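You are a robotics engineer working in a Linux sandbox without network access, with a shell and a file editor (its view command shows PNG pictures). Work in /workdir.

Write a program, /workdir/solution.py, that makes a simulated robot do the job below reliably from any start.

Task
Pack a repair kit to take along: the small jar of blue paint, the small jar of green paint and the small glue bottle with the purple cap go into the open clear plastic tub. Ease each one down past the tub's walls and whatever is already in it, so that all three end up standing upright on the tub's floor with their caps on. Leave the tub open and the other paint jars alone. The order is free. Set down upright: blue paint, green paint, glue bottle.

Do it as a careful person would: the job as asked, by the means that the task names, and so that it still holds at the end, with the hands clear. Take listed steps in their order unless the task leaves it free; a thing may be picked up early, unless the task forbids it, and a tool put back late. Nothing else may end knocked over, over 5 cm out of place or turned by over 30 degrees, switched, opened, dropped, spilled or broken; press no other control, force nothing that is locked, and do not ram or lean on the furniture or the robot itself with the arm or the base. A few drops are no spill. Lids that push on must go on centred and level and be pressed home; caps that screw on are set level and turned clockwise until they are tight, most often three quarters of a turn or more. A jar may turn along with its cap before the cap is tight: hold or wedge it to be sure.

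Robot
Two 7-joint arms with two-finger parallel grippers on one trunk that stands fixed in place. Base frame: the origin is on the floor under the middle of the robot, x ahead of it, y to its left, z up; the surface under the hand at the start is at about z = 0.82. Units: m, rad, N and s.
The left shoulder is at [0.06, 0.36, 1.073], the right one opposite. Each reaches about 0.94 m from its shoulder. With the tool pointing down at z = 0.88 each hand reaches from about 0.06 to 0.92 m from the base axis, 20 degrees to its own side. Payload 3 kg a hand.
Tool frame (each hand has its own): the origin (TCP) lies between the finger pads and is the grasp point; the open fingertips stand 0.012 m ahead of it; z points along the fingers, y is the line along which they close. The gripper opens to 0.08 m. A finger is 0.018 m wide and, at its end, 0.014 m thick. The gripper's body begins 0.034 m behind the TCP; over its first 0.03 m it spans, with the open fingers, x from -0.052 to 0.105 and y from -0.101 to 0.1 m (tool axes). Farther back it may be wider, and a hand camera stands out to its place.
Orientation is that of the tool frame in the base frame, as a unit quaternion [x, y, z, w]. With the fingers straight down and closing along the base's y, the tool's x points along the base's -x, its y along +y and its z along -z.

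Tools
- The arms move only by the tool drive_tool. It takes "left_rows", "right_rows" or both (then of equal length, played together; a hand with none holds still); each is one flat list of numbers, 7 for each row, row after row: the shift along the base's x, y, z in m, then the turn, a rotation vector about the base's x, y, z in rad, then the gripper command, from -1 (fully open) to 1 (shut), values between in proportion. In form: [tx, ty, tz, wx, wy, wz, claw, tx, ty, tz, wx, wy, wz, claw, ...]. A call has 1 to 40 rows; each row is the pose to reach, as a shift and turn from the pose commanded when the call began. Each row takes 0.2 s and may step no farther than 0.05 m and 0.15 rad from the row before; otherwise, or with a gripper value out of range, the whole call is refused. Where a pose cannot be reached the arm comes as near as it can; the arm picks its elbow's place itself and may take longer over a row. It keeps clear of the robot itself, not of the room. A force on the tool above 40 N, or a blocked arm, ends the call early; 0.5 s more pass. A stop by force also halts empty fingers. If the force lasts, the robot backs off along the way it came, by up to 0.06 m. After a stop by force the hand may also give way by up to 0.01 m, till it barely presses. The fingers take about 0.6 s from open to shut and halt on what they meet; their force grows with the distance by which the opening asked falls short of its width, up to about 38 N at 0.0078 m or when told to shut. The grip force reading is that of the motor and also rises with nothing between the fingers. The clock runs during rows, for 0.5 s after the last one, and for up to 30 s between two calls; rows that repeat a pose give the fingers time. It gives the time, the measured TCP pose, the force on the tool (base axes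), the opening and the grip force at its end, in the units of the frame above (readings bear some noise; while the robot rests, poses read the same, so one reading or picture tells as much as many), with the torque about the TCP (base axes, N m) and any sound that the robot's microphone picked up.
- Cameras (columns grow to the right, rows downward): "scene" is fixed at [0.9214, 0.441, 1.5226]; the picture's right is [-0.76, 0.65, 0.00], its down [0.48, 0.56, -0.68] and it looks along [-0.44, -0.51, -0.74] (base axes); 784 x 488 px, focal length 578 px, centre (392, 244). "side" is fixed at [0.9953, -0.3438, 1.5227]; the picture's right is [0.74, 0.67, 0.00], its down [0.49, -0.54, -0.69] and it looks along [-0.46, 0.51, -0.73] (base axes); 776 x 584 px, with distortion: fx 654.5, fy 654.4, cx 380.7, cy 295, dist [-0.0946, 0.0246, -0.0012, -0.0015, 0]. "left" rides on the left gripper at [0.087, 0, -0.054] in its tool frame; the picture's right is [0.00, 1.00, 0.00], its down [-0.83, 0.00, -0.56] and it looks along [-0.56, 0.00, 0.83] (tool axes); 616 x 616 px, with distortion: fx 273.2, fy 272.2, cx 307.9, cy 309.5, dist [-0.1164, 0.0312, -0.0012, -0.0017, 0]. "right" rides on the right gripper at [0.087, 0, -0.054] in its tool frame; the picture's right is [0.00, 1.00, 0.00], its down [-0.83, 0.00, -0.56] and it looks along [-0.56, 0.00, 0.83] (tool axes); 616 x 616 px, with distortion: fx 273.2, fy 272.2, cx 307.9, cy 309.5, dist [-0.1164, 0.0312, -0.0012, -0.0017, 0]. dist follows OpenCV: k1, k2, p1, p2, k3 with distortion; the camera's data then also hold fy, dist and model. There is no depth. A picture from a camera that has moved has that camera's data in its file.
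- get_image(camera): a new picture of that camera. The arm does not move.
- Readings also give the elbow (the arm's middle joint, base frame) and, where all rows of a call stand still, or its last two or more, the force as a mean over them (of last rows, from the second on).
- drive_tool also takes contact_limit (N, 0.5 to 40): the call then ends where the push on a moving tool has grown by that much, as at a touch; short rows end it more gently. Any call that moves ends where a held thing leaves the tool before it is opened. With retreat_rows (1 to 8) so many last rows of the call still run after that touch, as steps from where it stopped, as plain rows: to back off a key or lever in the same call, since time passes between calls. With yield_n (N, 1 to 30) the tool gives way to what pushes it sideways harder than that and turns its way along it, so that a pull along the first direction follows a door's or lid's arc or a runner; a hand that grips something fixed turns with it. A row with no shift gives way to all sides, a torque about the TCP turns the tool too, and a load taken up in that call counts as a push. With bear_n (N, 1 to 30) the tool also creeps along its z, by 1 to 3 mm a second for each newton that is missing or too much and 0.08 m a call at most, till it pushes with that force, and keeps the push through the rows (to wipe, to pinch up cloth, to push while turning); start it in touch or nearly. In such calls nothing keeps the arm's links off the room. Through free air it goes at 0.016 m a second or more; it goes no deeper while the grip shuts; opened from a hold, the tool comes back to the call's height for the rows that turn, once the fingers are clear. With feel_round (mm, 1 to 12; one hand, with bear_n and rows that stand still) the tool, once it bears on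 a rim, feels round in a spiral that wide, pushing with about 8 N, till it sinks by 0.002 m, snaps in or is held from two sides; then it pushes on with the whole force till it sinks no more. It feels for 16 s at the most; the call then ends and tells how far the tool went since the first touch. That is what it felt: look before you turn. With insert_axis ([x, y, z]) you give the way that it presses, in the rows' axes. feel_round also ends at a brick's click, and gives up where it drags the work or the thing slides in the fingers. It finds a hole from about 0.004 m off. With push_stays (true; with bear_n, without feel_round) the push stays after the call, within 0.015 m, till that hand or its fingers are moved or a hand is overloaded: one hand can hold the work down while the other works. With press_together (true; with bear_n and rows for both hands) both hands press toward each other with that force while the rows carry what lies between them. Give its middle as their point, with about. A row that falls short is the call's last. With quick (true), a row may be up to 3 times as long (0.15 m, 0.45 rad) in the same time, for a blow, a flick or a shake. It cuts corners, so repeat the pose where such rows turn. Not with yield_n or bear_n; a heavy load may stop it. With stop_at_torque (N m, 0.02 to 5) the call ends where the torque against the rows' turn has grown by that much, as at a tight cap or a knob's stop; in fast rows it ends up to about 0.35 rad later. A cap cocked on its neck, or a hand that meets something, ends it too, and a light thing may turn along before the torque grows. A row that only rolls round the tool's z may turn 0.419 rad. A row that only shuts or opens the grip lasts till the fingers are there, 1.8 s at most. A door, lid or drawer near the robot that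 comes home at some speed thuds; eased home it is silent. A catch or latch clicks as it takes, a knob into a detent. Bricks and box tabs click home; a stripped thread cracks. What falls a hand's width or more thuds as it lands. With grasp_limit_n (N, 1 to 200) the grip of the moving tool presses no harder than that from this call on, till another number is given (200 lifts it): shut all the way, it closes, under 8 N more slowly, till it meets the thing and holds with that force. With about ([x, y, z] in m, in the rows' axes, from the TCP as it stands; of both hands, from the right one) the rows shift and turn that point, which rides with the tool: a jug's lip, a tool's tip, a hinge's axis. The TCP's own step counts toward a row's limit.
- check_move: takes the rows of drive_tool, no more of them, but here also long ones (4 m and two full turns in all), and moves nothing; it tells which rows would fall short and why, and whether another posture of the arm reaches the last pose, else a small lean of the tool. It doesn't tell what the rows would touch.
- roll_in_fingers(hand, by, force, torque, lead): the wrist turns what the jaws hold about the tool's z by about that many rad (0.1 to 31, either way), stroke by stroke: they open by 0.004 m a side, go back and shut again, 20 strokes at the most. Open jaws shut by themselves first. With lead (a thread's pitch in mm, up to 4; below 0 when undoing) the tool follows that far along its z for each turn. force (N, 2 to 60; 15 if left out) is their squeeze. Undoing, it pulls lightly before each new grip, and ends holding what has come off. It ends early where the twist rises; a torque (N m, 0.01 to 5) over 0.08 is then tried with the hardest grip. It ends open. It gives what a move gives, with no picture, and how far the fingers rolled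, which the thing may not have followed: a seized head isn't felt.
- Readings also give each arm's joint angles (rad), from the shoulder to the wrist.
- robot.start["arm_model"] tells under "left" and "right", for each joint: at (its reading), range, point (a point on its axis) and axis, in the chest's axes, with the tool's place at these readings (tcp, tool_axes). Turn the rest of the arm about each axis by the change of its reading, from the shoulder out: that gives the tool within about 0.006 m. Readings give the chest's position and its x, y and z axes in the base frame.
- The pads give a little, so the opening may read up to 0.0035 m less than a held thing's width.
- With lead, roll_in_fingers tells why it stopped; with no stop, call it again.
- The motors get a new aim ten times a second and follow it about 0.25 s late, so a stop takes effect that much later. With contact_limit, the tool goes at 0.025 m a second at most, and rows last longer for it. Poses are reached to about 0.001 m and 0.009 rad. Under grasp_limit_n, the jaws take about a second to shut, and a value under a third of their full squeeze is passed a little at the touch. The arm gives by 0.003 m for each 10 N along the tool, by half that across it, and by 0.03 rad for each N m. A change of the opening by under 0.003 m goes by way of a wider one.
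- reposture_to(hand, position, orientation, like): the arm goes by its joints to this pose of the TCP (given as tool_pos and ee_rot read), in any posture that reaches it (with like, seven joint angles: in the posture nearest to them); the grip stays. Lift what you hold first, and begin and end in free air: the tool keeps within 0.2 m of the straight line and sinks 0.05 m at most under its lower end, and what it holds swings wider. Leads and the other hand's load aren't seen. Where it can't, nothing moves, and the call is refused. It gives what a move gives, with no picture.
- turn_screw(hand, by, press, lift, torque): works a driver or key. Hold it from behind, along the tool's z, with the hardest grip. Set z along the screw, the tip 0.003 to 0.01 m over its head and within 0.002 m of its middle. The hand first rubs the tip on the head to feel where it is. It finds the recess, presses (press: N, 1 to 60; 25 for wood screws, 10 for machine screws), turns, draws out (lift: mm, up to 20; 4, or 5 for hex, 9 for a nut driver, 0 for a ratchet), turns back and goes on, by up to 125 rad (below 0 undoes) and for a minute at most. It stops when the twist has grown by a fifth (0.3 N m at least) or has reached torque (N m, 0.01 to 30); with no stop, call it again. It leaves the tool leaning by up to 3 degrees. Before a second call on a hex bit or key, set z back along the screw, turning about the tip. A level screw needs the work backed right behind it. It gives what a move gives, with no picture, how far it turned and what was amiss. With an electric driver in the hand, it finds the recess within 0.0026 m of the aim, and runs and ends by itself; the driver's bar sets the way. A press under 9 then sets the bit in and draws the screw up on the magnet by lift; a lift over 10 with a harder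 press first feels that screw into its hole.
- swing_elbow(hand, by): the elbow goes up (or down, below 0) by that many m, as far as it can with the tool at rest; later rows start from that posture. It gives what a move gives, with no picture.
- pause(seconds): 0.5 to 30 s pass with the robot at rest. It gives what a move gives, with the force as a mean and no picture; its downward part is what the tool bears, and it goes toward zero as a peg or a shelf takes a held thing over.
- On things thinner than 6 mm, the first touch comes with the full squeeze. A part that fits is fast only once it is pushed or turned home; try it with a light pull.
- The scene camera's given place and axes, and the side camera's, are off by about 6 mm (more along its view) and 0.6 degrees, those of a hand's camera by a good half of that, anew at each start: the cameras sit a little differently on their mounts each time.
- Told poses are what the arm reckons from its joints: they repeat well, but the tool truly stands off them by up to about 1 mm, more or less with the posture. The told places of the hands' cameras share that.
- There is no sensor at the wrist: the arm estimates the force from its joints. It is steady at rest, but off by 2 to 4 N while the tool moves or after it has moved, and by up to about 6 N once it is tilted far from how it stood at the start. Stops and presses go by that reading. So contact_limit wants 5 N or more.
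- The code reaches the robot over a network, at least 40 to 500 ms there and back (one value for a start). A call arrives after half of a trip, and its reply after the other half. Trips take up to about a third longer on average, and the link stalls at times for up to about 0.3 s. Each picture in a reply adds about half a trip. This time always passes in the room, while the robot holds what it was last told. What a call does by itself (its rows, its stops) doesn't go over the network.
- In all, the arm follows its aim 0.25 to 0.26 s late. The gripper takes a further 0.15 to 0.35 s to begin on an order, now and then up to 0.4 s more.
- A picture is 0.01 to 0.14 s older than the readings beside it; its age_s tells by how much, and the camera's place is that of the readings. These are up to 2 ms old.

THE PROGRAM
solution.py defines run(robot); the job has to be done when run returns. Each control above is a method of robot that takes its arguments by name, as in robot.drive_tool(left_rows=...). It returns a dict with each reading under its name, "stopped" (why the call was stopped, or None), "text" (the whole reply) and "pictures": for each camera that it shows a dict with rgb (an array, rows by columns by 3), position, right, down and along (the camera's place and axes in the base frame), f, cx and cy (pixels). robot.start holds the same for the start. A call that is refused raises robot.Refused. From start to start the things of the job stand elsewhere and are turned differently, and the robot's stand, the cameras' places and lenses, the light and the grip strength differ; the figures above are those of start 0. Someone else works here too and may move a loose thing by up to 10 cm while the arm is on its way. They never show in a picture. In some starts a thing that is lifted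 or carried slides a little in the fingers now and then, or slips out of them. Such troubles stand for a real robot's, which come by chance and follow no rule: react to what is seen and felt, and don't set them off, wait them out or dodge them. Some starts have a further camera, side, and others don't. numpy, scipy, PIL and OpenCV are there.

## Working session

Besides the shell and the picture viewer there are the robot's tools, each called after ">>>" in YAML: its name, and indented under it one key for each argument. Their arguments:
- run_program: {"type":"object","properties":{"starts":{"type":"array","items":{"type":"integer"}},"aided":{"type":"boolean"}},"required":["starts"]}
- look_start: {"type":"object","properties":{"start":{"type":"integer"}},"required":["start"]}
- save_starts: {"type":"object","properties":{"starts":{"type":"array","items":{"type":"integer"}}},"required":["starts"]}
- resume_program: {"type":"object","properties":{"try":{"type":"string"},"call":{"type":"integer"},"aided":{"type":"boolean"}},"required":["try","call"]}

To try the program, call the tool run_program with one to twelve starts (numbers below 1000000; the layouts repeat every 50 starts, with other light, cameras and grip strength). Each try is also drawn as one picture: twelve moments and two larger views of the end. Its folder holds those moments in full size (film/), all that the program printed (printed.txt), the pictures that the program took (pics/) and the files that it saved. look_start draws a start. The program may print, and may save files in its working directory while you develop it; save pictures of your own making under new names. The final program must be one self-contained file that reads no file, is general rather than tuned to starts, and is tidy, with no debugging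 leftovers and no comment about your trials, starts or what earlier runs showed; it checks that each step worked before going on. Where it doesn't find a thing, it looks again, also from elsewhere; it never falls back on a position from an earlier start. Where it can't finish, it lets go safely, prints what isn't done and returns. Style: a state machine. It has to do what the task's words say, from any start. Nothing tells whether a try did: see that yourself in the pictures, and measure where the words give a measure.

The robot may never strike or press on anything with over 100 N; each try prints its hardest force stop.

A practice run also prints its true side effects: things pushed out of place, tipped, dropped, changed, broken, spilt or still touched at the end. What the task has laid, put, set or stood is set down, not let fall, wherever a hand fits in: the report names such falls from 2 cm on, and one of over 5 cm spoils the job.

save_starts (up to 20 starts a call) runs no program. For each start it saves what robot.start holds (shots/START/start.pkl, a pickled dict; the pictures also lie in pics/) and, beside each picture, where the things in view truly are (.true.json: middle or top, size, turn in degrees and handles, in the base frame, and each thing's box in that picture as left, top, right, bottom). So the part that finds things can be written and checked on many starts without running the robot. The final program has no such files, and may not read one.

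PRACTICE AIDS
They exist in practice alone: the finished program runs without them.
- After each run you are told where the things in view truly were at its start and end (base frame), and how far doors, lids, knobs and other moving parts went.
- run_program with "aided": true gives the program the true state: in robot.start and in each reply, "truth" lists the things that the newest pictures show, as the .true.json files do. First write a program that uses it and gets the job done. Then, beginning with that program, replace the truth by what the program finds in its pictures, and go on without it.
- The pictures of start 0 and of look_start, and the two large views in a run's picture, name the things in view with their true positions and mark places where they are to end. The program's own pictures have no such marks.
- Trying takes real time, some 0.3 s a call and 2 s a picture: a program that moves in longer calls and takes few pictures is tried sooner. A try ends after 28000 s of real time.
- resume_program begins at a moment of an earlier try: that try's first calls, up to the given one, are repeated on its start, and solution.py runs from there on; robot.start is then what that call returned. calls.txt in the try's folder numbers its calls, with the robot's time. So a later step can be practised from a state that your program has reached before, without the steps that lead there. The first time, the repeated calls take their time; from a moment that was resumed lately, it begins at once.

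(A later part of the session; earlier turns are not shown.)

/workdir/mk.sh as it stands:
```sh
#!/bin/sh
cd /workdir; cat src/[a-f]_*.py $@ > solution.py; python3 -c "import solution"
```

```bash
cd /workdir
for s in 8 5; do echo == $s; cut -c1-200 runs/010_start$s/log.txt | head -62; done
```

```text
== 8
18.6 CALIBRATE > INSPECT #10 cpu7.6 tub[0.654 0.091]36 oth[0.71 0.35] gre[ 0.749 -0.131] blu[0.75  0.249] glu[ 0.709 -0.231]
32.4 INSPECT > PLAN #11 cpu0.3 tub[0.655 0.091]36 oth[0.71 0.35] gre[ 0.749 -0.131] blu[0.75  0.249] glu[ 0.709 -0.231]
32.4 PLAN > APPROACH #11 cpu1.2 blue paint left c1.0 h0.048 open0.052 pick[346.   0.] place[336.   0.] goal[0.655 0.091 0.824] tilt0
37.2 APPROACH > BACK_OFF #12 cpu0.3 
40.1 BACK_OFF > SEARCH #12 cpu0.0 
45.8 SEARCH > INSPECT #16 cpu1.3 tub[0.654 0.092]37 oth[0.71  0.349] gre[ 0.749 -0.131] blu[0.75  0.249] glu[ 0.709 -0.231]
53.2 INSPECT > PLAN #17 cpu0.3 tub[0.654 0.091]36 oth[0.71  0.349] gre[ 0.749 -0.131] blu[0.75  0.249] glu[ 0.709 -0.231]
53.2 PLAN > APPROACH #17 cpu1.4 blue paint left c1.0 h0.048 open0.052 pick[346.   0.] place[336.   0.] goal[0.654 0.091 0.824] tilt0
58.2 APPROACH > GRASP #18 cpu0.6 
64.8 GRASP > CARRY #18 cpu0.0 gap 0.0304 dz 0.6 in hand None
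69.7 CARRY > AIM #18 cpu0.0 
69.7 AIM > LOWER #19 cpu0.4 
74.0    stop stopped in row 11 (left hand): the force on the tool changed by as muc [0.6542, 0.0907, 0.8759] [0.4, -1.1, 0.5] 0.0304
77.0 LOWER > RELEASE #19 cpu0.0 gap 0.0304 dz 0.4 in hand [-1.  0. 27.]
80.5 RELEASE > INSPECT #19 cpu0.0 
82.9 INSPECT > PLAN #20 cpu0.4 tub[0.654 0.091]36 oth[0.71 0.35] gre[ 0.749 -0.131] glu[ 0.709 -0.231] blu[0.655 0.09 ]
82.9    check: right hand would fall short: row 14, 15, 16, 17, 18, 19, 20 (row 14: the arm would meet the other arm; short by 0.018 m and 0.035 rad; no clear posture reaches the last pose from here; 
82.9    check: right hand would fall short: row 14, 15, 16, 17, 18, 19, 20 (row 14: the arm would meet the other arm; short by 0.029 m and 0.035 rad; no clear posture reaches the last pose from here; 
82.9    check: right hand would fall short: row 14, 15, 16, 17, 18, 19, 20 (row 14: the arm would meet the other arm; short by 0.021 m and 0.035 rad; another posture of the arm reaches the last pose)
82.9    check: right hand would fall short: row 14, 15, 16, 17, 18, 19, 20 (row 14: the arm would meet the other arm; short by 0.029 m and 0.017 rad; no clear posture reaches the last pose from here; 
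82.9    check: right hand would fall short: row 14, 15, 16, 17, 18, 19, 20 (row 14: the arm would meet the other arm; short by 0.032 m and 0.052 rad; no clear posture reaches the last pose from here; 
82.9    check: right hand would fall short: row 14, 15, 16, 17, 18, 19, 20 (row 14: the arm would meet the other arm; short by 0.012 m and 0.017 rad; another posture of the arm reaches the last pose)
82.9 PLAN > APPROACH #20 cpu2.5 green paint right c1.5 h0.048 open0.052 pick[376.   0.] place[386.   0.] goal[ 0.7  -0.07  0.82] tilt0
95.8 APPROACH > GRASP #21 cpu0.3 
102.0 GRASP > CARRY #21 cpu0.0 gap 0.0307 dz 0.1 in hand None
105.7 CARRY > AIM #21 cpu0.0 
105.7 AIM > LOWER #22 cpu0.0 
111.1 LOWER > RELEASE #22 cpu0.0 gap 0.0307 dz 0.1 in hand [-1. -0. 27.]
117.5 RELEASE > PLAN #23 cpu0.5 
117.5 PLAN > APPROACH #23 cpu0.5 green paint right c1.0 h0.048 open0.052 pick[386.   0.] place[36.  0.] goal[0.62  0.066 0.824] tilt0
121.0 APPROACH > GRASP #24 cpu0.4 
127.4 GRASP > CARRY #24 cpu0.0 gap 0.0304 dz 0.5 in hand None
132.1 CARRY > AIM #24 cpu0.0 
132.1 AIM > LOWER #25 cpu0.3 
136.3    stop stopped in row 11 (right hand): the force on the tool changed by as mu [0.6214, 0.0662, 0.876] [1.3, 0.1, 0.1] 0.0304
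139.5 LOWER > RELEASE #25 cpu0.0 gap 0.0304 dz 0.5 in hand [-1.  0. 26.]
143.1 RELEASE > INSPECT #25 cpu0.0 
145.7 INSPECT > PLAN #26 cpu0.3 tub[0.653 0.09 ]36 oth[0.71 0.35] glu[ 0.709 -0.231] blu[0.654 0.09 ] gre[0.622 0.065]
145.7 PLAN > APPROACH #26 cpu0.1 glue bottle right c0.3 h0.066 open0.040 pick[376.  10.] place[36. 10.] goal[0.687 0.114 0.824] tilt0
150.2 APPROACH > GRASP #27 cpu0.3 
157.1 GRASP > CARRY #27 cpu0.0 gap 0.0195 dz 0.5 in hand None
163.2 CARRY > AIM #27 cpu0.0 
163.2 AIM > LOWER #28 cpu0.3 
171.9 LOWER > RELEASE #28 cpu0.0 gap 0.0195 dz 0.3 in hand [ 4. -1. 27.]
175.8 RELEASE > INSPECT #28 cpu0.0 
178.0 INSPECT > PLAN #29 cpu0.5 tub[0.653 0.09 ]36 oth[0.71 0.35] blu[0.654 0.09 ] gre[0.624 0.066] glu[0.687 0.114]
178.0 PLAN > FINISH #29 cpu0.0 
183.2 FINISH > END #29 cpu0.0 
183.2 END {'blue paint': ([0.655, 0.091, 0.849], 0), 'green paint': ([0.623, 0.065, 0.849], 0), 'glue bottle': ([0.688, 0.115, 0.866], 0), 'tub': ([0.655, 0.091, 0.85], 0), 'other paint': ([0.71, 0.35
== 5
13.7 CALIBRATE > INSPECT #10 cpu8.0 tub[0.701 0.019]50 oth[0.71 0.35] gre[ 0.75  -0.129] blu[0.75 0.25] glu[ 0.71  -0.229]
26.9 INSPECT > PLAN #11 cpu0.2 tub[0.701 0.019]49 oth[0.71 0.35] gre[ 0.75  -0.129] blu[0.749 0.25 ] glu[ 0.71  -0.229]
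26.9 PLAN > APPROACH #11 cpu1.1 blue paint left c1.0 h0.048 open0.052 pick[349.   0.] place[329.   0.] goal[0.701 0.019 0.824] tilt0
31.3 APPROACH > GRASP #12 cpu0.2 
37.1 GRASP > CARRY #12 cpu0.0 gap 0.031 dz -0.3 in hand None
41.9 CARRY > AIM #12 cpu0.0 
41.9 AIM > LOWER #13 cpu0.3 
45.7    stop stopped in row 11 (left hand): the force on the tool changed by as muc [0.7006, 0.0184, 0.8753] [0.5, 0.8, 2.4] 0.031
48.4 LOWER > RELEASE #13 cpu0.0 gap 0.031 dz -0.2 in hand [-0.  1. 26.]
51.4 RELEASE > INSPECT #13 cpu0.0 
53.6 INSPECT > PLAN #14 cpu0.4 tub[0.702 0.019]49 oth[0.71 0.35] gre[ 0.75  -0.129] glu[ 0.71  -0.229] blu[0.701 0.019]
53.6    check: right hand would fall short: row 14, 15, 16, 17, 18, 19, 20 (row 14: the arm would meet the other arm; short by 0.022 m and 0.087 rad; no clear posture reaches the last pose from here; 
53.6    check: right hand would fall short: row 14, 15, 16, 17, 18, 19, 20 (row 14: the arm would meet the other arm; short by 0.034 m and 0.105 rad; no clear posture reaches the last pose from here)
53.6    check: right hand would fall short: row 14, 15, 16, 17, 18, 19, 20 (row 14: the arm would meet the other arm; short by 0.032 m and 0.122 rad; no clear posture reaches the last pose from here; 
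53.6    check: right hand would fall short: row 5, 6, 7, 8, 9, 10, 11, 12, 13, 14, 15, 16, 17, 18, 19, 20 (row 5: the arm would meet the other arm; short by 0.018 m and 0.0 rad; no clear posture reach
53.6    check: right hand would fall short: row 14, 15, 16, 17, 18, 19, 20 (row 14: the arm would meet the other arm; short by 0.045 m and 0.14 rad; no clear posture reaches the last pose from here)
53.6    check: right hand would fall short: row 13, 14, 15, 16, 17, 18, 19, 20 (row 13: the arm would meet the other arm; short by 0.008 m and 0.017 rad; no clear posture reaches the last pose from he
53.6 PLAN > APPROACH #14 cpu2.5 green paint right c1.2 h0.048 open0.052 pick[379.   0.] place[379.   0.] goal[ 0.75 -0.18  0.82] tilt0
65.2 APPROACH > GRASP #15 cpu0.9 
71.9 GRASP > CARRY #15 cpu0.0 gap 0.031 dz 0.3 in hand None
71.9    stop stopped in row 5 (right hand): the held thing left the tool; the comma [0.7496, -0.129, 0.9146] [-0.3, -1.2, 0.2] 0.0
74.0 CARRY > BACK_OFF #15 cpu0.0 
76.0 BACK_OFF > SEARCH #15 cpu0.0 
80.9 SEARCH > INSPECT #19 cpu1.7 tub[0.701 0.02 ]51 oth[0.71 0.35] gre[ 0.733 -0.085]t90h104 blu[0.703 0.02 ] glu[ 0.71  -0.229]
88.2 INSPECT > PLAN #20 cpu0.4 tub[0.701 0.019]50 oth[0.71 0.35] gre[ 0.732 -0.085]t90h101 blu[0.702 0.019] glu[ 0.71  -0.229]
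88.2 PLAN > APPROACH #20 cpu0.9 green paint right c12.2 h0.022 open0.054 pick[101.  10.] place[90. 10.] goal[ 0.66  -0.196  0.837] tilt90
98.2 APPROACH > GRASP #21 cpu0.5 
104.2 GRASP > CARRY #21 cpu0.0 gap 0.0328 dz -0.1 in hand None
108.2 CARRY > AIM #21 cpu0.0 
108.2 AIM > LOWER #22 cpu0.0 
111.0    stop stopped in row 21 (right hand): the force on the tool changed by as mu [0.66, -0.175, 0.8451] [0.2, -1.1, 0.1] 0.0324
115.8    stop stopped in row 5 (right hand): the force on the tool changed by as muc [0.6601, -0.1753, 0.845] [-0.3, -1.5, -0.5] 0.0324
117.5 LOWER > RELEASE #22 cpu0.0 gap 0.0324 dz 2.6 in hand [-3.  0.  6.]
123.1 RELEASE > PLAN #23 cpu0.5 
123.1 PLAN > APPROACH #23 cpu1.6 green paint right c8.6 h0.048 open0.052 pick[ 89. -40.] place[390.  50.] goal[ 0.65 -0.2   0.82] tilt0
128.4 APPROACH > BACK_OFF #24 cpu0.1 
130.8 BACK_OFF > SEARCH #24 cpu0.0 
136.9 SEARCH > INSPECT #28 cpu1.5 tub[0.701 0.02 ]51 gre[ 0.66  -0.169]t90h89 oth[0.71 0.35] blu[0.701 0.02 ] glu[ 0.71  -0.229]
144.0 INSPECT > PLAN #29 cpu0.4 tub[0.701 0.019]49 gre[ 0.659 -0.168]t90h86 oth[0.71 0.35] blu[0.701 0.019] glu[ 0.71  -0.229]
144.0    check: right hand would fall short: row 4, 5, 6, 7, 8, 9, 10, 11, 12, 13 (row 4: the arm would meet the other arm; short by 0.068 m and 0.279 rad; another posture of the arm reaches the last 
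144.0    check: right hand would fall short: row 4, 5, 6, 7, 8, 9, 10, 11, 12, 13, 14 (row 4: the arm would meet the other arm; short by 0.068 m and 0.279 rad; another posture of the arm reaches the l
144.0    check: right hand would fall short: row 4, 5, 6, 7, 8, 9, 10, 11, 12, 13 (row 4: the arm would meet the other arm; short by 0.068 m and 0.279 rad; another posture of the arm reaches the last 
144.0    check: right hand would fall short: row 4, 5, 6, 7, 8, 9, 10, 11, 12, 13, 16, 17, 18, 19, 20 (row 4: the arm would meet the other arm; short by 0.068 m and 0.279 rad; another posture of the a
144.0    check: right hand would fall short: row 4, 5, 6, 7, 8, 9, 10, 11, 12, 13 (row 4: the arm would meet the other arm; short by 0.068 m and 0.279 rad; another posture of the arm reaches the last 
144.0    check: right hand would fall short: row 4, 5, 6, 7, 8, 9, 10, 11, 12, 13 (row 4: the arm would meet the other arm; short by 0.068 m and 0.279 rad; another posture of the arm reaches the last 
144.0    check: right hand would fall short: row 4, 5, 6, 7, 8, 9, 10, 11, 12, 13 (row 4: the arm would meet the other arm; short by 0.011 m and 0.035 rad; another posture of the arm reaches the last 
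144.0 PLAN > APPROACH #29 cpu2.2 green paint right c9.9 h0.048 open0.052 pick[86.  0.] place[120.   0.] goal[ 0.753 -0.183  0.837] tilt90
155.5 APPROACH > GRASP #30 cpu0.3 
161.8 GRASP > CARRY #30 cpu0.0 gap 0.0306 dz 0.0 in hand None
165.5 CARRY > AIM #30 cpu0.0 
165.5 AIM > LOWER #31 cpu0.0 
168.2    stop stopped in row 11 (right hand): the force on the tool changed by as mu [0.7296, -0.1406, 0.8423] [0.4, -0.8, 0.3] 0.0306
171.1 LOWER > RELEASE #31 cpu0.0 gap 0.0306 dz -0.2 in hand [24. -0.  6.]
176.7 RELEASE > PLAN #32 cpu0.4 
176.7 PLAN > APPROACH #32 cpu1.6 green paint right c8.8 h0.048 open0.052 pick[119. -40.] place[329.  50.] goal[ 0.74 -0.16  0.82] tilt0
182.0 APPROACH > BACK_OFF #33 cpu0.1 
184.5 BACK_OFF > SEARCH #33 cpu0.0 
191.1 SEARCH > INSPECT #37 cpu1.5 tub[0.701 0.02 ]51 oth[0.709 0.35 ] blu[0.701 0.02 ] gre[ 0.741 -0.159]t90h118 glu[ 0.71  -0.229]
198.3 INSPECT > PLAN #38 cpu0.5 tub[0.701 0.019]49 oth[0.709 0.35 ] blu[0.701 0.019] gre[ 0.741 -0.159]t90h118 glu[ 0.71  -0.229]
198.3    check: right hand would fall short: row 4, 5, 6, 7, 8, 9, 10, 11, 12, 13, 14, 15, 20 (row 4: the arm would meet the other arm; short by 0.079 m and 0.384 rad; another posture of the arm reach
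198.3    check: right hand would fall short: row 4, 5, 6, 7, 8, 9, 10, 11, 12, 13, 14, 15, 16, 17, 18 (row 4: the arm would meet the other arm; short by 0.079 m and 0.384 rad; another posture of the a
198.3    check: right hand would fall short: row 4, 5, 6, 7, 8, 9, 10, 11, 12, 13, 14, 15, 16 (row 4: the arm would meet the other arm; short by 0.079 m and 0.384 rad; another posture of the arm reach
```

```bash
cd /workdir && wc -l src/*.py && cat mk.sh
```

```text
  116 src/a_head.py
  187 src/b_camera.py
  252 src/c_sight.py
  338 src/d_plan.py
  100 src/e_body.py
  342 src/f_job.py
 1335 total
#!/bin/sh
cd /workdir; cat src/[a-f]_*.py $@ > solution.py; python3 -c "import solution"
```

```bash
cd /workdir && cat src/a_head.py src/b_camera.py
```

```text
"""Pack the blue paint, the green paint and the glue bottle upright into the clear tub.

The hand cameras are calibrated on the bench's grain, and the things and the tub are found by fitting their outlines.
A state machine then moves one thing at a time, and looks or feels after each step whether it worked.
"""
import itertools
from dataclasses import dataclass, replace
from enum import Enum, auto
from functools import cached_property

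import cv2
import numpy as np
from scipy.optimize import least_squares
from scipy.spatial.transform import Rotation

UP = np.array([0.0, 0.0, 1.0])
HANDS = ("left", "right")
SIDE = {"left": 1.0, "right": -1.0}

BENCH_Z = 0.82
BENCH_AREA = ((0.50, 1.04), (-0.55, 0.60))      # the part of the bench that is searched

RIM_Z = BENCH_Z + 0.061
FLOOR_Z = BENCH_Z + 0.004
RIM_OUTER = (0.0805, 0.0447, 0.024)             # half length, half width, corner radius
RIM_INNER = (0.075, 0.0392, 0.018)
FLAT_FLOOR = (0.067, 0.031, 0.012)
WALL_TAPER = 0.07


@dataclass(frozen=True)
class Shape:
    """A round thing with a cap; heights count from its foot."""
    radius: float
    shoulder: float
    cap_radius: float
    cap_middle: float
    height: float
    grip_at: float
    parts: tuple        # the cap and the body's coloured band as they show: from, to, radius
    tones: tuple        # how these two look


JAR = Shape(radius=0.017, shoulder=0.039, cap_radius=0.016, cap_middle=0.0475, height=0.053, grip_at=0.048,
            parts=((0.042, 0.0525, 0.0156), (0.002, 0.035, 0.016)), tones=("dark", "not wood"))
BOTTLE = Shape(radius=0.0135, shoulder=0.053, cap_radius=0.010, cap_middle=0.072, height=0.088, grip_at=0.066,
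               parts=((0.056, 0.0877, 0.0098), (0.007, 0.045, 0.0135)), tones=("purple", "purple"))
BLUE, GREEN, GLUE, OTHER = "blue paint", "green paint", "glue bottle", "other paint"
KIT = (BLUE, GREEN, GLUE)
SHAPES = {BLUE: JAR, GREEN: JAR, GLUE: BOTTLE, OTHER: JAR}


@dataclass(frozen=True, eq=False)
class Thing:
    name: str
    foot: np.ndarray
    axis: np.ndarray

    @property
    def shape(self):
        return SHAPES[self.name]

    @property
    def tilt(self):
        return float(np.arccos(np.clip(self.axis[2], -1, 1)))

    @property
    def heading(self):
        return float(np.arctan2(self.axis[1], self.axis[0]))

    @property
    def upright(self):
        return self.tilt < 0.15

    @property
    def middle(self):
        return self.at(self.shape.height / 2)

    def at(self, height):
        return self.foot + height * self.axis


@dataclass(frozen=True, eq=False)
class Tub:
    centre: np.ndarray
    yaw: float

    def to_local(self, points):
        c, s = np.cos(self.yaw), np.sin(self.yaw)
        return (np.asarray(points)[..., :2] - self.centre) @ np.array([[c, -s], [s, c]])

    def to_base(self, local, z):
        c, s = np.cos(self.yaw), np.sin(self.yaw)
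        flat = self.centre + np.asarray(local, float) @ np.array([[c, s], [-s, c]])
        return np.concatenate([flat, np.full_like(flat[..., :1], z)], axis=-1)

    def outside(self, points, outline):
        """Signed level distance from one of the tub's rounded outlines."""
        over = np.abs(self.to_local(points)) - (np.array(outline[:2]) - outline[2])
        return corner_distance(over[..., 0], over[..., 1]) - outline[2]

    def holds(self, thing):
        return self.outside(thing.middle, RIM_INNER) < 0

    def offset_from(self, other):
        turn = abs(np.sin(self.yaw - other.yaw))
        return np.linalg.norm(self.centre - other.centre) + 0.05 * turn


def corner_distance(a, b):
    """Signed distance from the region where both a and b are negative."""
    return np.hypot(np.maximum(a, 0), np.maximum(b, 0)) + np.minimum(np.maximum(a, b), 0)


def direction(tilt, heading):
    return np.stack([np.sin(tilt) * np.cos(heading), np.sin(tilt) * np.sin(heading), np.cos(tilt)], axis=-1)


# ---------------------------------------------------------------- cameras

class View:
    """One picture with its camera model; `mount` corrects the told camera pose in the camera's own axes."""

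    def __init__(self, picture, mount=None, blind=None):
        self.picture = picture
        self.rgb = np.ascontiguousarray(picture["rgb"]).astype(np.float32)
        self.focal = np.array([picture["f"], picture.get("fy", picture["f"])])
        self.centre = np.array([picture["cx"], picture["cy"]])
        self.dist = np.array(picture.get("dist", np.zeros(5)), float)
        self.free = np.ones(self.rgb.shape[:2], np.float32) if blind is None else 1.0 - blind.astype(np.float32)
        self.set_mount(np.zeros(6) if mount is None else mount)

    def set_mount(self, mount):
        told = np.stack([self.picture[k] for k in ("right", "down", "along")], axis=1)
        self.origin = np.asarray(self.picture["position"]) + told @ mount[:3]
        self.axes = told @ Rotation.from_rotvec(mount[3:]).as_matrix()

    def project(self, points):
        """Pixels of points in the base frame; those far outside the field of view land off the picture."""
        local = (np.asarray(points) - self.origin) @ self.axes
        depth = np.maximum(local[..., 2], 1e-4)
        x, y = local[..., 0] / depth, local[..., 1] / depth
        k1, k2, p1, p2, k3 = self.dist
        r2 = np.minimum(x * x + y * y, 4.0)
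        gain = 1 + r2 * (k1 + r2 * (k2 + r2 * k3))
        x, y = np.clip(x, -4, 4), np.clip(y, -4, 4)
        bent = np.stack([x * gain + 2 * p1 * x * y + p2 * (r2 + 2 * x * x),
                         y * gain + p1 * (r2 + 2 * y * y) + 2 * p2 * x * y], axis=-1)
        return np.where(local[..., 2:] > 1e-3, self.centre + self.focal * bent, -1e3)

    def rays(self, pixels):
        matrix = np.array([[self.focal[0], 0, self.centre[0]], [0, self.focal[1], self.centre[1]], [0, 0, 1]])
        flat = cv2.undistortPointsIter(np.asarray(pixels, float).reshape(-1, 1, 2), matrix, self.dist, None, None,
                                       (cv2.TERM_CRITERIA_COUNT, 20, 0))[:, 0]
        return np.c_[flat, np.ones(len(flat))] @ self.axes.T

    def on_level(self, pixels, z):
        """Where the rays through these pixels meet the level plane at height z."""
        rays = self.rays(pixels)
        return self.origin + rays * ((z - self.origin[2]) / np.minimum(rays[:, 2:], -1e-3))

    def read(self, image, pixels):
        """Values of `image` at the pixels (an array of rows by columns by 2), and how much each is in view."""
        pixels = pixels.astype(np.float32)
        values = cv2.remap(image, pixels, None, cv2.INTER_LINEAR, borderMode=cv2.BORDER_REPLICATE)
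        return values, cv2.remap(self.free, pixels, None, cv2.INTER_LINEAR, borderValue=0)

    def sample(self, image, points):
        return self.read(image, self.project(points))

    def faces(self, point):
        """Whether the point is seen from above, well inside the picture and clear of the hand."""
        sight = self.origin - point
        around = point + 0.03 * direction(np.full((1, 8), np.pi / 2), np.arange(8)[None] * np.pi / 4)
        return sight[2] > 0.6 * np.linalg.norm(sight) and self.sample(self.free, around)[1].min() > 0.99

    def hide(self, thing, slack):
        """Leave out what a held thing may cover."""
        outline = silhouettes(self.origin, thing.foot[None], thing.axis[None], -slack, thing.shape.height,
                              thing.shape.radius + 0.003)
        cv2.fillPoly(self.free, [np.int32(self.project(outline[0]))], 0.0)

    @cached_property
    def wood(self):
        """The bench's chroma and brightness in this picture: the middle of the warm colours on the bench."""
        values, seen = self.sample(self.rgb, level_grid(*BENCH_AREA, BENCH_Z, 0.004))
        values = values[seen > 0.99]
        tint = chroma(values)
        warm = (tint[:, 0] - tint[:, 1] > 0.3) & (values[:, 1] > 50)
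        if warm.sum() < 50:
            return np.array([0.2, -0.35]), 150.0
        return np.median(tint[warm], axis=0), float(np.median(values[warm, 1]))

    @cached_property
    def tones(self):
        """For each look that tells things apart: how much each pixel has it."""
        tint, light = self.wood
        rgb = blur(self.rgb, 0.7)
        high, low, hue = rgb.max(axis=-1), rgb.min(axis=-1), chroma(rgb)
        return {"dark": ramp((1.5 * high - 0.5 * low) / light, 1.15, 0.5),
                "purple": ramp(hue.min(axis=-1), 0.05, 0.45),
                "not wood": ramp(np.linalg.norm(hue - np.float32(tint), axis=-1), 0.15, 0.45),
                "pale": np.log(low + 15)}


def level_grid(x_range, y_range, z, step):
    x, y = np.meshgrid(np.arange(*x_range, step), np.arange(*y_range, step), indexing="ij")
    return np.stack([x, y, np.full_like(x, z)], axis=-1)


def blur(image, sigma):
    return cv2.GaussianBlur(image, (0, 0), sigma)


def ramp(values, zero_at, one_at):
    return np.clip((values - zero_at) / (one_at - zero_at), 0, 1)


def chroma(rgb):
    """Red over green and blue over green, as logarithms."""
    log = np.log(rgb + 6.0)
    return np.stack([log[..., 0] - log[..., 1], log[..., 2] - log[..., 1]], axis=-1)


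def hand_mask(shape, gap):
    """The part of a hand camera's picture that the gripper's own body and fingers may cover."""
    mask = np.zeros(shape[:2], np.uint8)
    mask[490:] = 1
    inner = 2600 * gap / 2 - 22
    for side in (-1, 1):
        outline = np.array([[inner, 365], [inner + 100, 365], [inner + 240, 495], [inner + 20, 495], [inner, 470]])
        cv2.fillPoly(mask, [np.int32(outline * [side, 1] + [shape[1] / 2, 0])], 1)
    return mask


def bench_texture(view, grid):
    """The wood grain on the grid, and where bare wood is seen."""
    tint, light = view.wood
    values, seen = view.sample(view.rgb, grid)
    smooth = blur(values, 1.5)
    bare = (np.linalg.norm(chroma(smooth) - tint, axis=-1) < 0.11) & (smooth[..., 1] > 0.55 * light) & (seen > 0.99)
    bare &= np.linalg.norm(grid - view.origin, axis=-1) < 1.9 * (view.origin[2] - BENCH_Z)
    grey = np.log(values.sum(axis=-1) + 10)
    return np.clip(blur(grey, 1.0) - blur(grey, 5.0), -0.06, 0.06), bare


def match_patches(first, second, reach, half=20):
    """Patches of bare wood found in both textures: cell in the first, cell in the second, 2x2 weight."""
    (grain_a, bare_a), (grain_b, bare_b) = first, second
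    usable = cv2.erode((bare_a & bare_b).astype(np.uint8), np.ones((2 * half + 7,) * 2, np.uint8), borderValue=0)
    edge = half + reach
    for i in range(edge, usable.shape[0] - edge - 1, 14):
        for j in range(edge, usable.shape[1] - edge - 1, 14):
            if not usable[i, j]:
                continue
            score = cv2.matchTemplate(grain_b[i - edge:i + edge + 1, j - edge:j + edge + 1],
                                      grain_a[i - half:i + half + 1, j - half:j + half + 1], cv2.TM_CCOEFF_NORMED)
            a, b = np.unravel_index(score.argmax(), score.shape)
            if score[a, b] < 0.6 or min(a, b) == 0 or max(a, b) == 2 * reach:
                continue
            s = score[a - 1:a + 2, b - 1:b + 2].astype(float)
            mixed = (s[2, 2] + s[0, 0] - s[2, 0] - s[0, 2]) / 4
            curve = -np.array([[s[2, 1] + s[0, 1] - 2 * s[1, 1], mixed], [mixed, s[1, 2] + s[1, 0] - 2 * s[1, 1]]])
            size, turn = np.linalg.eigh(curve)
            if size[0] < 1e-4:
                continue
            shift = np.array([a, b]) - reach + np.linalg.solve(curve, [s[2, 1] - s[0, 1], s[1, 2] - s[1, 0]]) / 2
            weight = np.where(size > 0.015, np.sqrt(np.minimum(size, 0.15) / 0.15), 0.0)
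            yield np.array([i, j], float), np.array([i, j]) + shift, weight[:, None] * turn.T


def calibrate_mount(views):
    """The mount correction under which the bench's grain lies at the same place in all views of one hand."""
    step = 0.001
    middle = np.mean([view.origin for view in views], axis=0)
    grid = level_grid((0.45, 1.0), (middle[1] - 0.35, middle[1] + 0.35), BENCH_Z, step)
    spread = np.array([0.003] * 3 + [0.006] * 3)
    mount, count, error = np.zeros(6), 0, np.inf
    for reach in (14, 6, 4):
        textures = [bench_texture(view, grid) for view in views]
        links = []
        for a, b in itertools.combinations(range(len(views)), 2):
            found = list(match_patches(textures[a], textures[b], reach))
            if found:
                cells_a, cells_b, weights = map(np.array, zip(*found))
                pixels = [views[k].project(grid[0, 0] + step * np.c_[cells, np.zeros(len(cells))])
                          for k, cells in ((a, cells_a), (b, cells_b))]
                links.append((a, b, *pixels, weights))
        if not links:
            break

        def misfit(scaled):
            for view in views:
                view.set_mount(scaled * spread)
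            gaps = [np.einsum("nij,nj->ni", w, (views[a].on_level(pa, BENCH_Z) - views[b].on_level(pb, BENCH_Z))[:, :2])
                    for a, b, pa, pb, w in links]
            return np.r_[np.concatenate(gaps).ravel() / (reach * 1e-4), scaled]

        fit = least_squares(misfit, mount / spread, loss="soft_l1")
        mount = fit.x * spread
        gaps = np.abs(misfit(fit.x)[:-6]) * reach * 1e-4
        count, error = len(gaps) // 2, float(np.median(gaps[gaps > 0]))
    return mount, count, error
```

```bash
cd /workdir && cat src/c_sight.py
```

```text
# ---------------------------------------------------------------- finding the things and the tub

def climb(score, start, steps, scales):
    """Pattern search for the best parameters; `score` takes a batch of them and the present scale."""
    best = np.array(start, float)
    pattern = np.array(list(itertools.product(*[(0, -step, step) if step else (0,) for step in steps])))
    for scale in scales:
        for _ in range(5):
            winner = score(best + scale * pattern, scale).argmax()
            best += scale * pattern[winner]
            if winner == 0:
                break
    return best


def edge_contrast(view, tone, outlines, depth, limit=1.0, counted=True):
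    """For each closed outline: how far the tone inside exceeds that outside, summed along it, and its length in view."""
    pixels = view.project(outlines)
    along = np.roll(pixels, -1, axis=1) - np.roll(pixels, 1, axis=1)
    length = np.linalg.norm(along, axis=-1, keepdims=True) + 1e-6
    normal = along[..., ::-1] * [1, -1] / length
    normal *= np.sign((normal * length * (pixels - pixels.mean(axis=1, keepdims=True))).sum(axis=(1, 2), keepdims=True))
    offset = normal * np.maximum(depth * view.focal[0] / np.linalg.norm(outlines - view.origin, axis=-1, keepdims=True), 1.0)
    inside, seen_inside = view.read(view.tones[tone], pixels - offset)
    outside, seen_outside = view.read(view.tones[tone], pixels + offset)
    weight = np.minimum(length[..., 0] / 2, 40) * seen_inside * seen_outside * counted
    return (weight * np.clip(inside - outside, -limit, limit)).sum(axis=1), weight.sum(axis=1)


def silhouettes(eye, feet, axes, low, high, radius):
    """The outlines of cylinders as seen from `eye`."""
    height = ((eye - feet) * axes).sum(axis=-1, keepdims=True)
    toward = eye - feet - height * axes
    distance = np.linalg.norm(toward, axis=-1, keepdims=True) + 1e-9
    toward /= distance
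    tangent = np.arccos(np.minimum(radius / distance, 1))
    arc, side = np.linspace(-1, 1, 13), np.linspace(low, high, 6)[1:-1]
    near, far = tangent * arc, np.pi - (np.pi - tangent) * arc
    turn = np.hstack([np.where(height > high, far, near), tangent + 0 * side,
                      np.where(height < low, far, near)[:, ::-1], -tangent + 0 * side])[..., None]
    rise = np.r_[high + 0 * arc, side[::-1], low + 0 * arc, side][:, None]
    return (feet[:, None] + rise * axes[:, None]
            + radius * (np.cos(turn) * toward[:, None] + np.sin(turn) * np.cross(axes, toward)[:, None]))


def covered(eye, points, feet, axes, low, high, radius):
    """Whether the rays from `eye` through the points also pass through the cylinders."""
    start, rays, axes = (eye - feet)[:, None], points - eye, axes[:, None]
    rise, climb_rate = (start * axes).sum(axis=-1), (rays * axes).sum(axis=-1) + 1e-9
    start, rays = start - rise[..., None] * axes, rays - climb_rate[..., None] * axes
    nearest = -(start * rays).sum(axis=-1) / ((rays ** 2).sum(axis=-1) + 1e-12)
    reach = (np.clip(rise + nearest * climb_rate, low, high) - rise) / climb_rate
    return np.linalg.norm(start + reach[..., None] * rays, axis=-1) < radius


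def likeness(views, shape, feet, axes, depth, others=()):
    """How well the outlines of the cap and of the band show in the views (0 to 1 each), and the cap outline's pixels."""
    sums = np.zeros((2, 2, len(feet)))
    for view, k in itertools.product(views, (0, 1)):
        outlines = silhouettes(view.origin, feet, axes, *shape.parts[k])
        bare = ~covered(view.origin, outlines, feet, axes, *shape.parts[1 - k])
        for other in others:
            low, high, radius = 0.0, other.shape.height + 0.001, other.shape.radius + 0.001
            bare &= ~covered(view.origin, outlines, other.foot[None], other.axis[None], low, high, radius)
        sums[k] += edge_contrast(view, shape.tones[k], outlines, depth, counted=bare)
    return *(sums[:, 0] / (sums[:, 1] + 25)), sums[0, 1]


def match(views, shape, feet, axes, depth, others=()):
    cap, band, _ = likeness(views, shape, feet, axes, depth, others)
    return 0.7 * cap + 0.3 * band


def resting(shape, rests, tub):
    """Feet and axes of things at rest on the bench or in the tub, from rows of the cap's x and y, tilt and heading."""
    axes = direction(rests[:, 2], rests[:, 3])
    rise = shape.radius * np.abs(np.sin(rests[:, 2])) + shape.height * np.maximum(-axes[:, 2], 0)
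    feet = np.c_[rests[:, :2] - shape.cap_middle * axes[:, :2], rise]
    feet[:, 2] += BENCH_Z if tub is None else np.where(tub.outside(feet, RIM_INNER) < 0, FLOOR_Z, BENCH_Z)
    return feet, axes


def settle(views, thing, tub, others=(), scales=(4, 2, 1, 0.4)):
    """The thing's pose fitted to the views, from a pose nearby; a standing thing stays standing, a lying one lying."""
    shape = thing.shape
    leaning = not thing.upright and thing.tilt < 1.55
    steps = (0.001, 0.001, 0.04 if leaning else 0, 0 if thing.upright else 0.04)
    rest = climb(lambda rests, scale: match(views, shape, *resting(shape, rests, tub), 0.001 * max(scale, 0.8), others),
                 [*thing.at(shape.cap_middle)[:2], thing.tilt, thing.heading], steps, scales)
    feet, axes = resting(shape, rest[None], tub)
    return Thing(thing.name, feet[0], axes[0])


def evidence(views, thing, others=()):
    """How well the thing's cap and band show at its pose, and the pixels of cap outline that tell so."""
    return np.ravel(likeness(views, thing.shape, thing.foot[None], thing.axis[None], 0.002, others))


def cap_spots(views, tone, z, count):
    """The places at height z where the views agree best on a small patch of the tone."""
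    step = 0.003
    grid = level_grid(*BENCH_AREA, z, step)
    values, seen = zip(*(view.sample(view.tones[tone], grid) for view in views))
    mean = (np.array(values) * seen).sum(axis=0) / (np.sum(seen, axis=0) + 0.3)
    patch = blur(mean, 2) - blur(mean, 8)
    cells = np.argwhere((patch == cv2.dilate(patch, np.ones((7, 7), np.uint8))) & (patch > 0.12))
    return [grid[i, j, :2] for i, j in sorted(cells, key=lambda cell: -patch[tuple(cell)])[:count]]


def find_shapes(views, name, tub, count):
    """Up to `count` things of this name's shape, standing, lying or leaning on the tub, the clearest first."""
    shape, found = SHAPES[name], []
    for tilt, handicap in ((0, 0.0), (np.pi / 2, 0.0), (0.5, 0.06), (1.0, 0.06)):
        headings = np.radians(np.arange(0, 360, 20)) if tilt else [0.0]
        z = BENCH_Z + 0.002 + shape.cap_middle * np.cos(tilt) + shape.radius * np.sin(tilt)
        for spot in cap_spots(views, shape.tones[0], z, count + 5):
            if handicap and (tub is None or tub.outside(spot, RIM_OUTER) > 0.04):
                continue
            feet, axes = resting(shape, np.array([[*spot, tilt, heading] for heading in headings]), tub)
            rough = match(views, shape, feet, axes, 0.005)
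            if rough.max() > 0.25:
                thing = settle(views, Thing(name, feet[rough.argmax()], axes[rough.argmax()]), tub, (), (4, 2, 1))
                cap, band, _ = evidence(views, thing)
                found.append((0.7 * cap + 0.3 * band - handicap, thing))
    kept = []
    for score, thing in sorted(found, key=lambda entry: -entry[0]):
        if score > 0.36 and not any(overlap(thing, other) for other in kept):
            kept.append(thing)
    return [settle(views, thing, tub, [t for t in kept if t is not thing], (2, 1, 0.4)) for thing in kept[:count]]


def overlap(first, second):
    cores = [np.array([t.at(h) for h in np.linspace(0.012, t.shape.height - 0.006, 4)]) for t in (first, second)]
    return np.linalg.norm(cores[0][:, None] - cores[1], axis=-1).min() < 0.022


def paint_colours(views, jar):
    """The shares of blue, green and other paint among what shows of the jar's paint."""
    across = np.cross(jar.axis, [0.6, 0.48, 0.64])
    across /= np.linalg.norm(across)
    turn = np.linspace(0, 2 * np.pi, 36, endpoint=False)[:, None]
    normals = np.cos(turn) * across + np.sin(turn) * np.cross(jar.axis, across)
    heights = np.linspace(0.006, 0.033, 10)
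    points = jar.foot + heights[:, None, None] * jar.axis + JAR.parts[1][2] * normals
    votes = np.zeros(3)
    for view in views:
        rays = view.origin - points
        rays /= np.linalg.norm(rays, axis=-1, keepdims=True)
        values, seen = view.sample(blur(view.rgb, 0.8), points)
        weight = seen * ((rays * normals).sum(axis=-1) > 0.35)
        (red, blue), light = np.moveaxis(chroma(values) - view.wood[0], -1, 0), values.max(axis=-1) / view.wood[1]
        kinds = ((blue - red > 0.25) & ((light < 0.42) | (blue - red > 0.85)),
                 (blue < -0.3) & (red < -0.02),
                 (blue < -0.55) & (red > 0.07))
        votes += [(weight * kind).sum() for kind in kinds]
    return votes / (votes.sum() + 5)


def rim_outline(outline, tubs):
    """Points round one of the rim's outlines, for rows of the tub's x, y and yaw."""
    length, width, radius = outline
    turn = np.linspace(0, np.pi / 2, 6)
    corner = np.c_[length - radius + radius * np.cos(turn), width - radius + radius * np.sin(turn)]
    quarter = np.r_[[[length, (width - radius) / 2.5]], corner, [[x * (length - radius), width] for x in np.arange(0.86, 0, -0.16)]]
    half = np.r_[quarter, quarter[::-1] * [-1, 1]]
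    return np.array([Tub(row[:2], row[2]).to_base(np.r_[half, -half], RIM_Z) for row in tubs])


def rim_likeness(views, tubs, depth):
    """How well the rim shows as a pale band (about 0 to 1), and the pixels of its outline in view."""
    outer, inner, limit = rim_outline(RIM_OUTER, tubs), rim_outline(RIM_INNER, tubs), 0.15
    contrast, pixels = sum(np.array(edge_contrast(view, "pale", outer, depth, limit)) for view in views)
    inner_contrast = sum(edge_contrast(view, "pale", inner, min(depth, 0.002), limit)[0] for view in views)
    return (contrast - 0.5 * inner_contrast) / limit / (pixels + 100), pixels


def settle_tub(views, tub, scales=(4, 2, 1, 0.4)):
    fit = climb(lambda tubs, scale: rim_likeness(views, tubs, max(0.001 * scale, 0.001))[0],
                [*tub.centre, tub.yaw], (0.001, 0.001, 0.015), scales)
    return Tub(fit[:2], fit[2])


def rim_evidence(views, tub):
    return np.ravel(rim_likeness(views, np.array([[*tub.centre, tub.yaw]]), 0.0015))


def find_tub(views):
    """The tub, from the edges that the views agree on at the rim's height; None if it doesn't show."""
    step, half = 0.002, 50
    grid = level_grid(*BENCH_AREA, RIM_Z, step)
    slopes, cover = np.zeros((2, *grid.shape[:2]), np.float32), 0.5
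    for view in views:
        pale, seen = view.sample(view.tones["pale"], grid)
        slope, seen = np.array(np.gradient(blur(pale, 0.8))), cv2.erode(seen, np.ones((5, 5), np.uint8))
        slopes += seen * slope / np.maximum(np.linalg.norm(slope, axis=0), 0.04)
        cover = cover + seen
    slopes = np.pad(slopes / cover, ((0, 0), (half, half), (half, half)))
    cells = step * np.moveaxis(np.mgrid[-half:half + 1, -half:half + 1], 0, -1)
    guesses = []
    for yaw in np.radians(np.arange(0, 180, 4)):
        inside = blur(np.float32(Tub(np.zeros(2), yaw).outside(cells, RIM_OUTER) < 0), 1.0)
        score = sum(cv2.matchTemplate(a, b, cv2.TM_CCORR) for a, b in zip(slopes, np.gradient(inside)))
        guesses.append((score.max(), Tub(grid[np.unravel_index(score.argmax(), score.shape)][:2], yaw)))
    fits = [settle_tub(views, tub, (2, 1, 0.4)) for _, tub in sorted(guesses, key=lambda guess: -guess[0])[:3]]
    best = max(fits, key=lambda tub: rim_evidence(views, tub)[0])
    return best if rim_evidence(views, best)[0] > 0.3 else None


def name_jars(views, jars, known):
    """The jars under their names: by their paint, or where that is hidden, by what was known to stand there."""
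    shares = np.array([paint_colours(views, jar) for jar in jars]).reshape(-1, 3)
    for k, jar in enumerate(jars):
        for thing in known:
            if thing.shape is JAR and np.linalg.norm(thing.middle - jar.middle) < 0.008:
                shares[k, (BLUE, GREEN, OTHER).index(thing.name)] += 0.5
    names = [OTHER] * len(jars)
    for column, name in enumerate((BLUE, GREEN)):
        lead = 2 * shares[:, column] - shares.sum(axis=1)
        if len(jars) and lead.max() > 0.25:
            names[lead.argmax()] = name
    return [replace(jar, name=name) for jar, name in zip(jars, names)]


def find_things(views, tub, known=()):
    return name_jars(views, find_shapes(views, OTHER, tub, 4), known) + find_shapes(views, GLUE, tub, 1)


class BenchMap:
    """Where the bench is bare, and where other clutter lies on it."""
    STEP = 0.005

    def __init__(self, views, tub, things):
        self.grid = level_grid(*BENCH_AREA, BENCH_Z, self.STEP)
        bare = flat = np.zeros(self.grid.shape[:2], bool)
        for view in views:
            values, seen = view.sample(blur(view.rgb, 1.2), self.grid)
            hue = chroma(values) - view.wood[0]
            wood = (np.linalg.norm(hue, axis=-1) < 0.15) & (values[..., 1] > 0.5 * view.wood[1]) & (seen > 0.99)
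            mat = (hue[..., 0] < -0.55) & (np.abs(hue[..., 1] - 0.3) < 0.25) & (seen > 0.99)
            bare, flat = bare | wood, flat | wood | mat
        flat = flat | ~np.logical_or.accumulate(bare, axis=0) | (tub.outside(self.grid, RIM_OUTER) < 0.03)
        for thing, share in itertools.product(things, (0.2, 0.8)):
            flat |= np.linalg.norm((self.grid - thing.at(share * thing.shape.height))[..., :2], axis=-1) < 0.044
        self.openness, self.clear = (self.STEP * cv2.distanceTransform(cv2.medianBlur(np.uint8(mask), 3), cv2.DIST_L2, 5)
                                     for mask in (np.pad(bare[1:-1, 1:-1], 1), flat))

    def look_up(self, table, points):
        cells = np.rint((points[..., :2] - self.grid[0, 0, :2]) / self.STEP).astype(int)
        cells = np.clip(cells, 0, np.array(table.shape) - 1)
        return table[cells[..., 0], cells[..., 1]]
```

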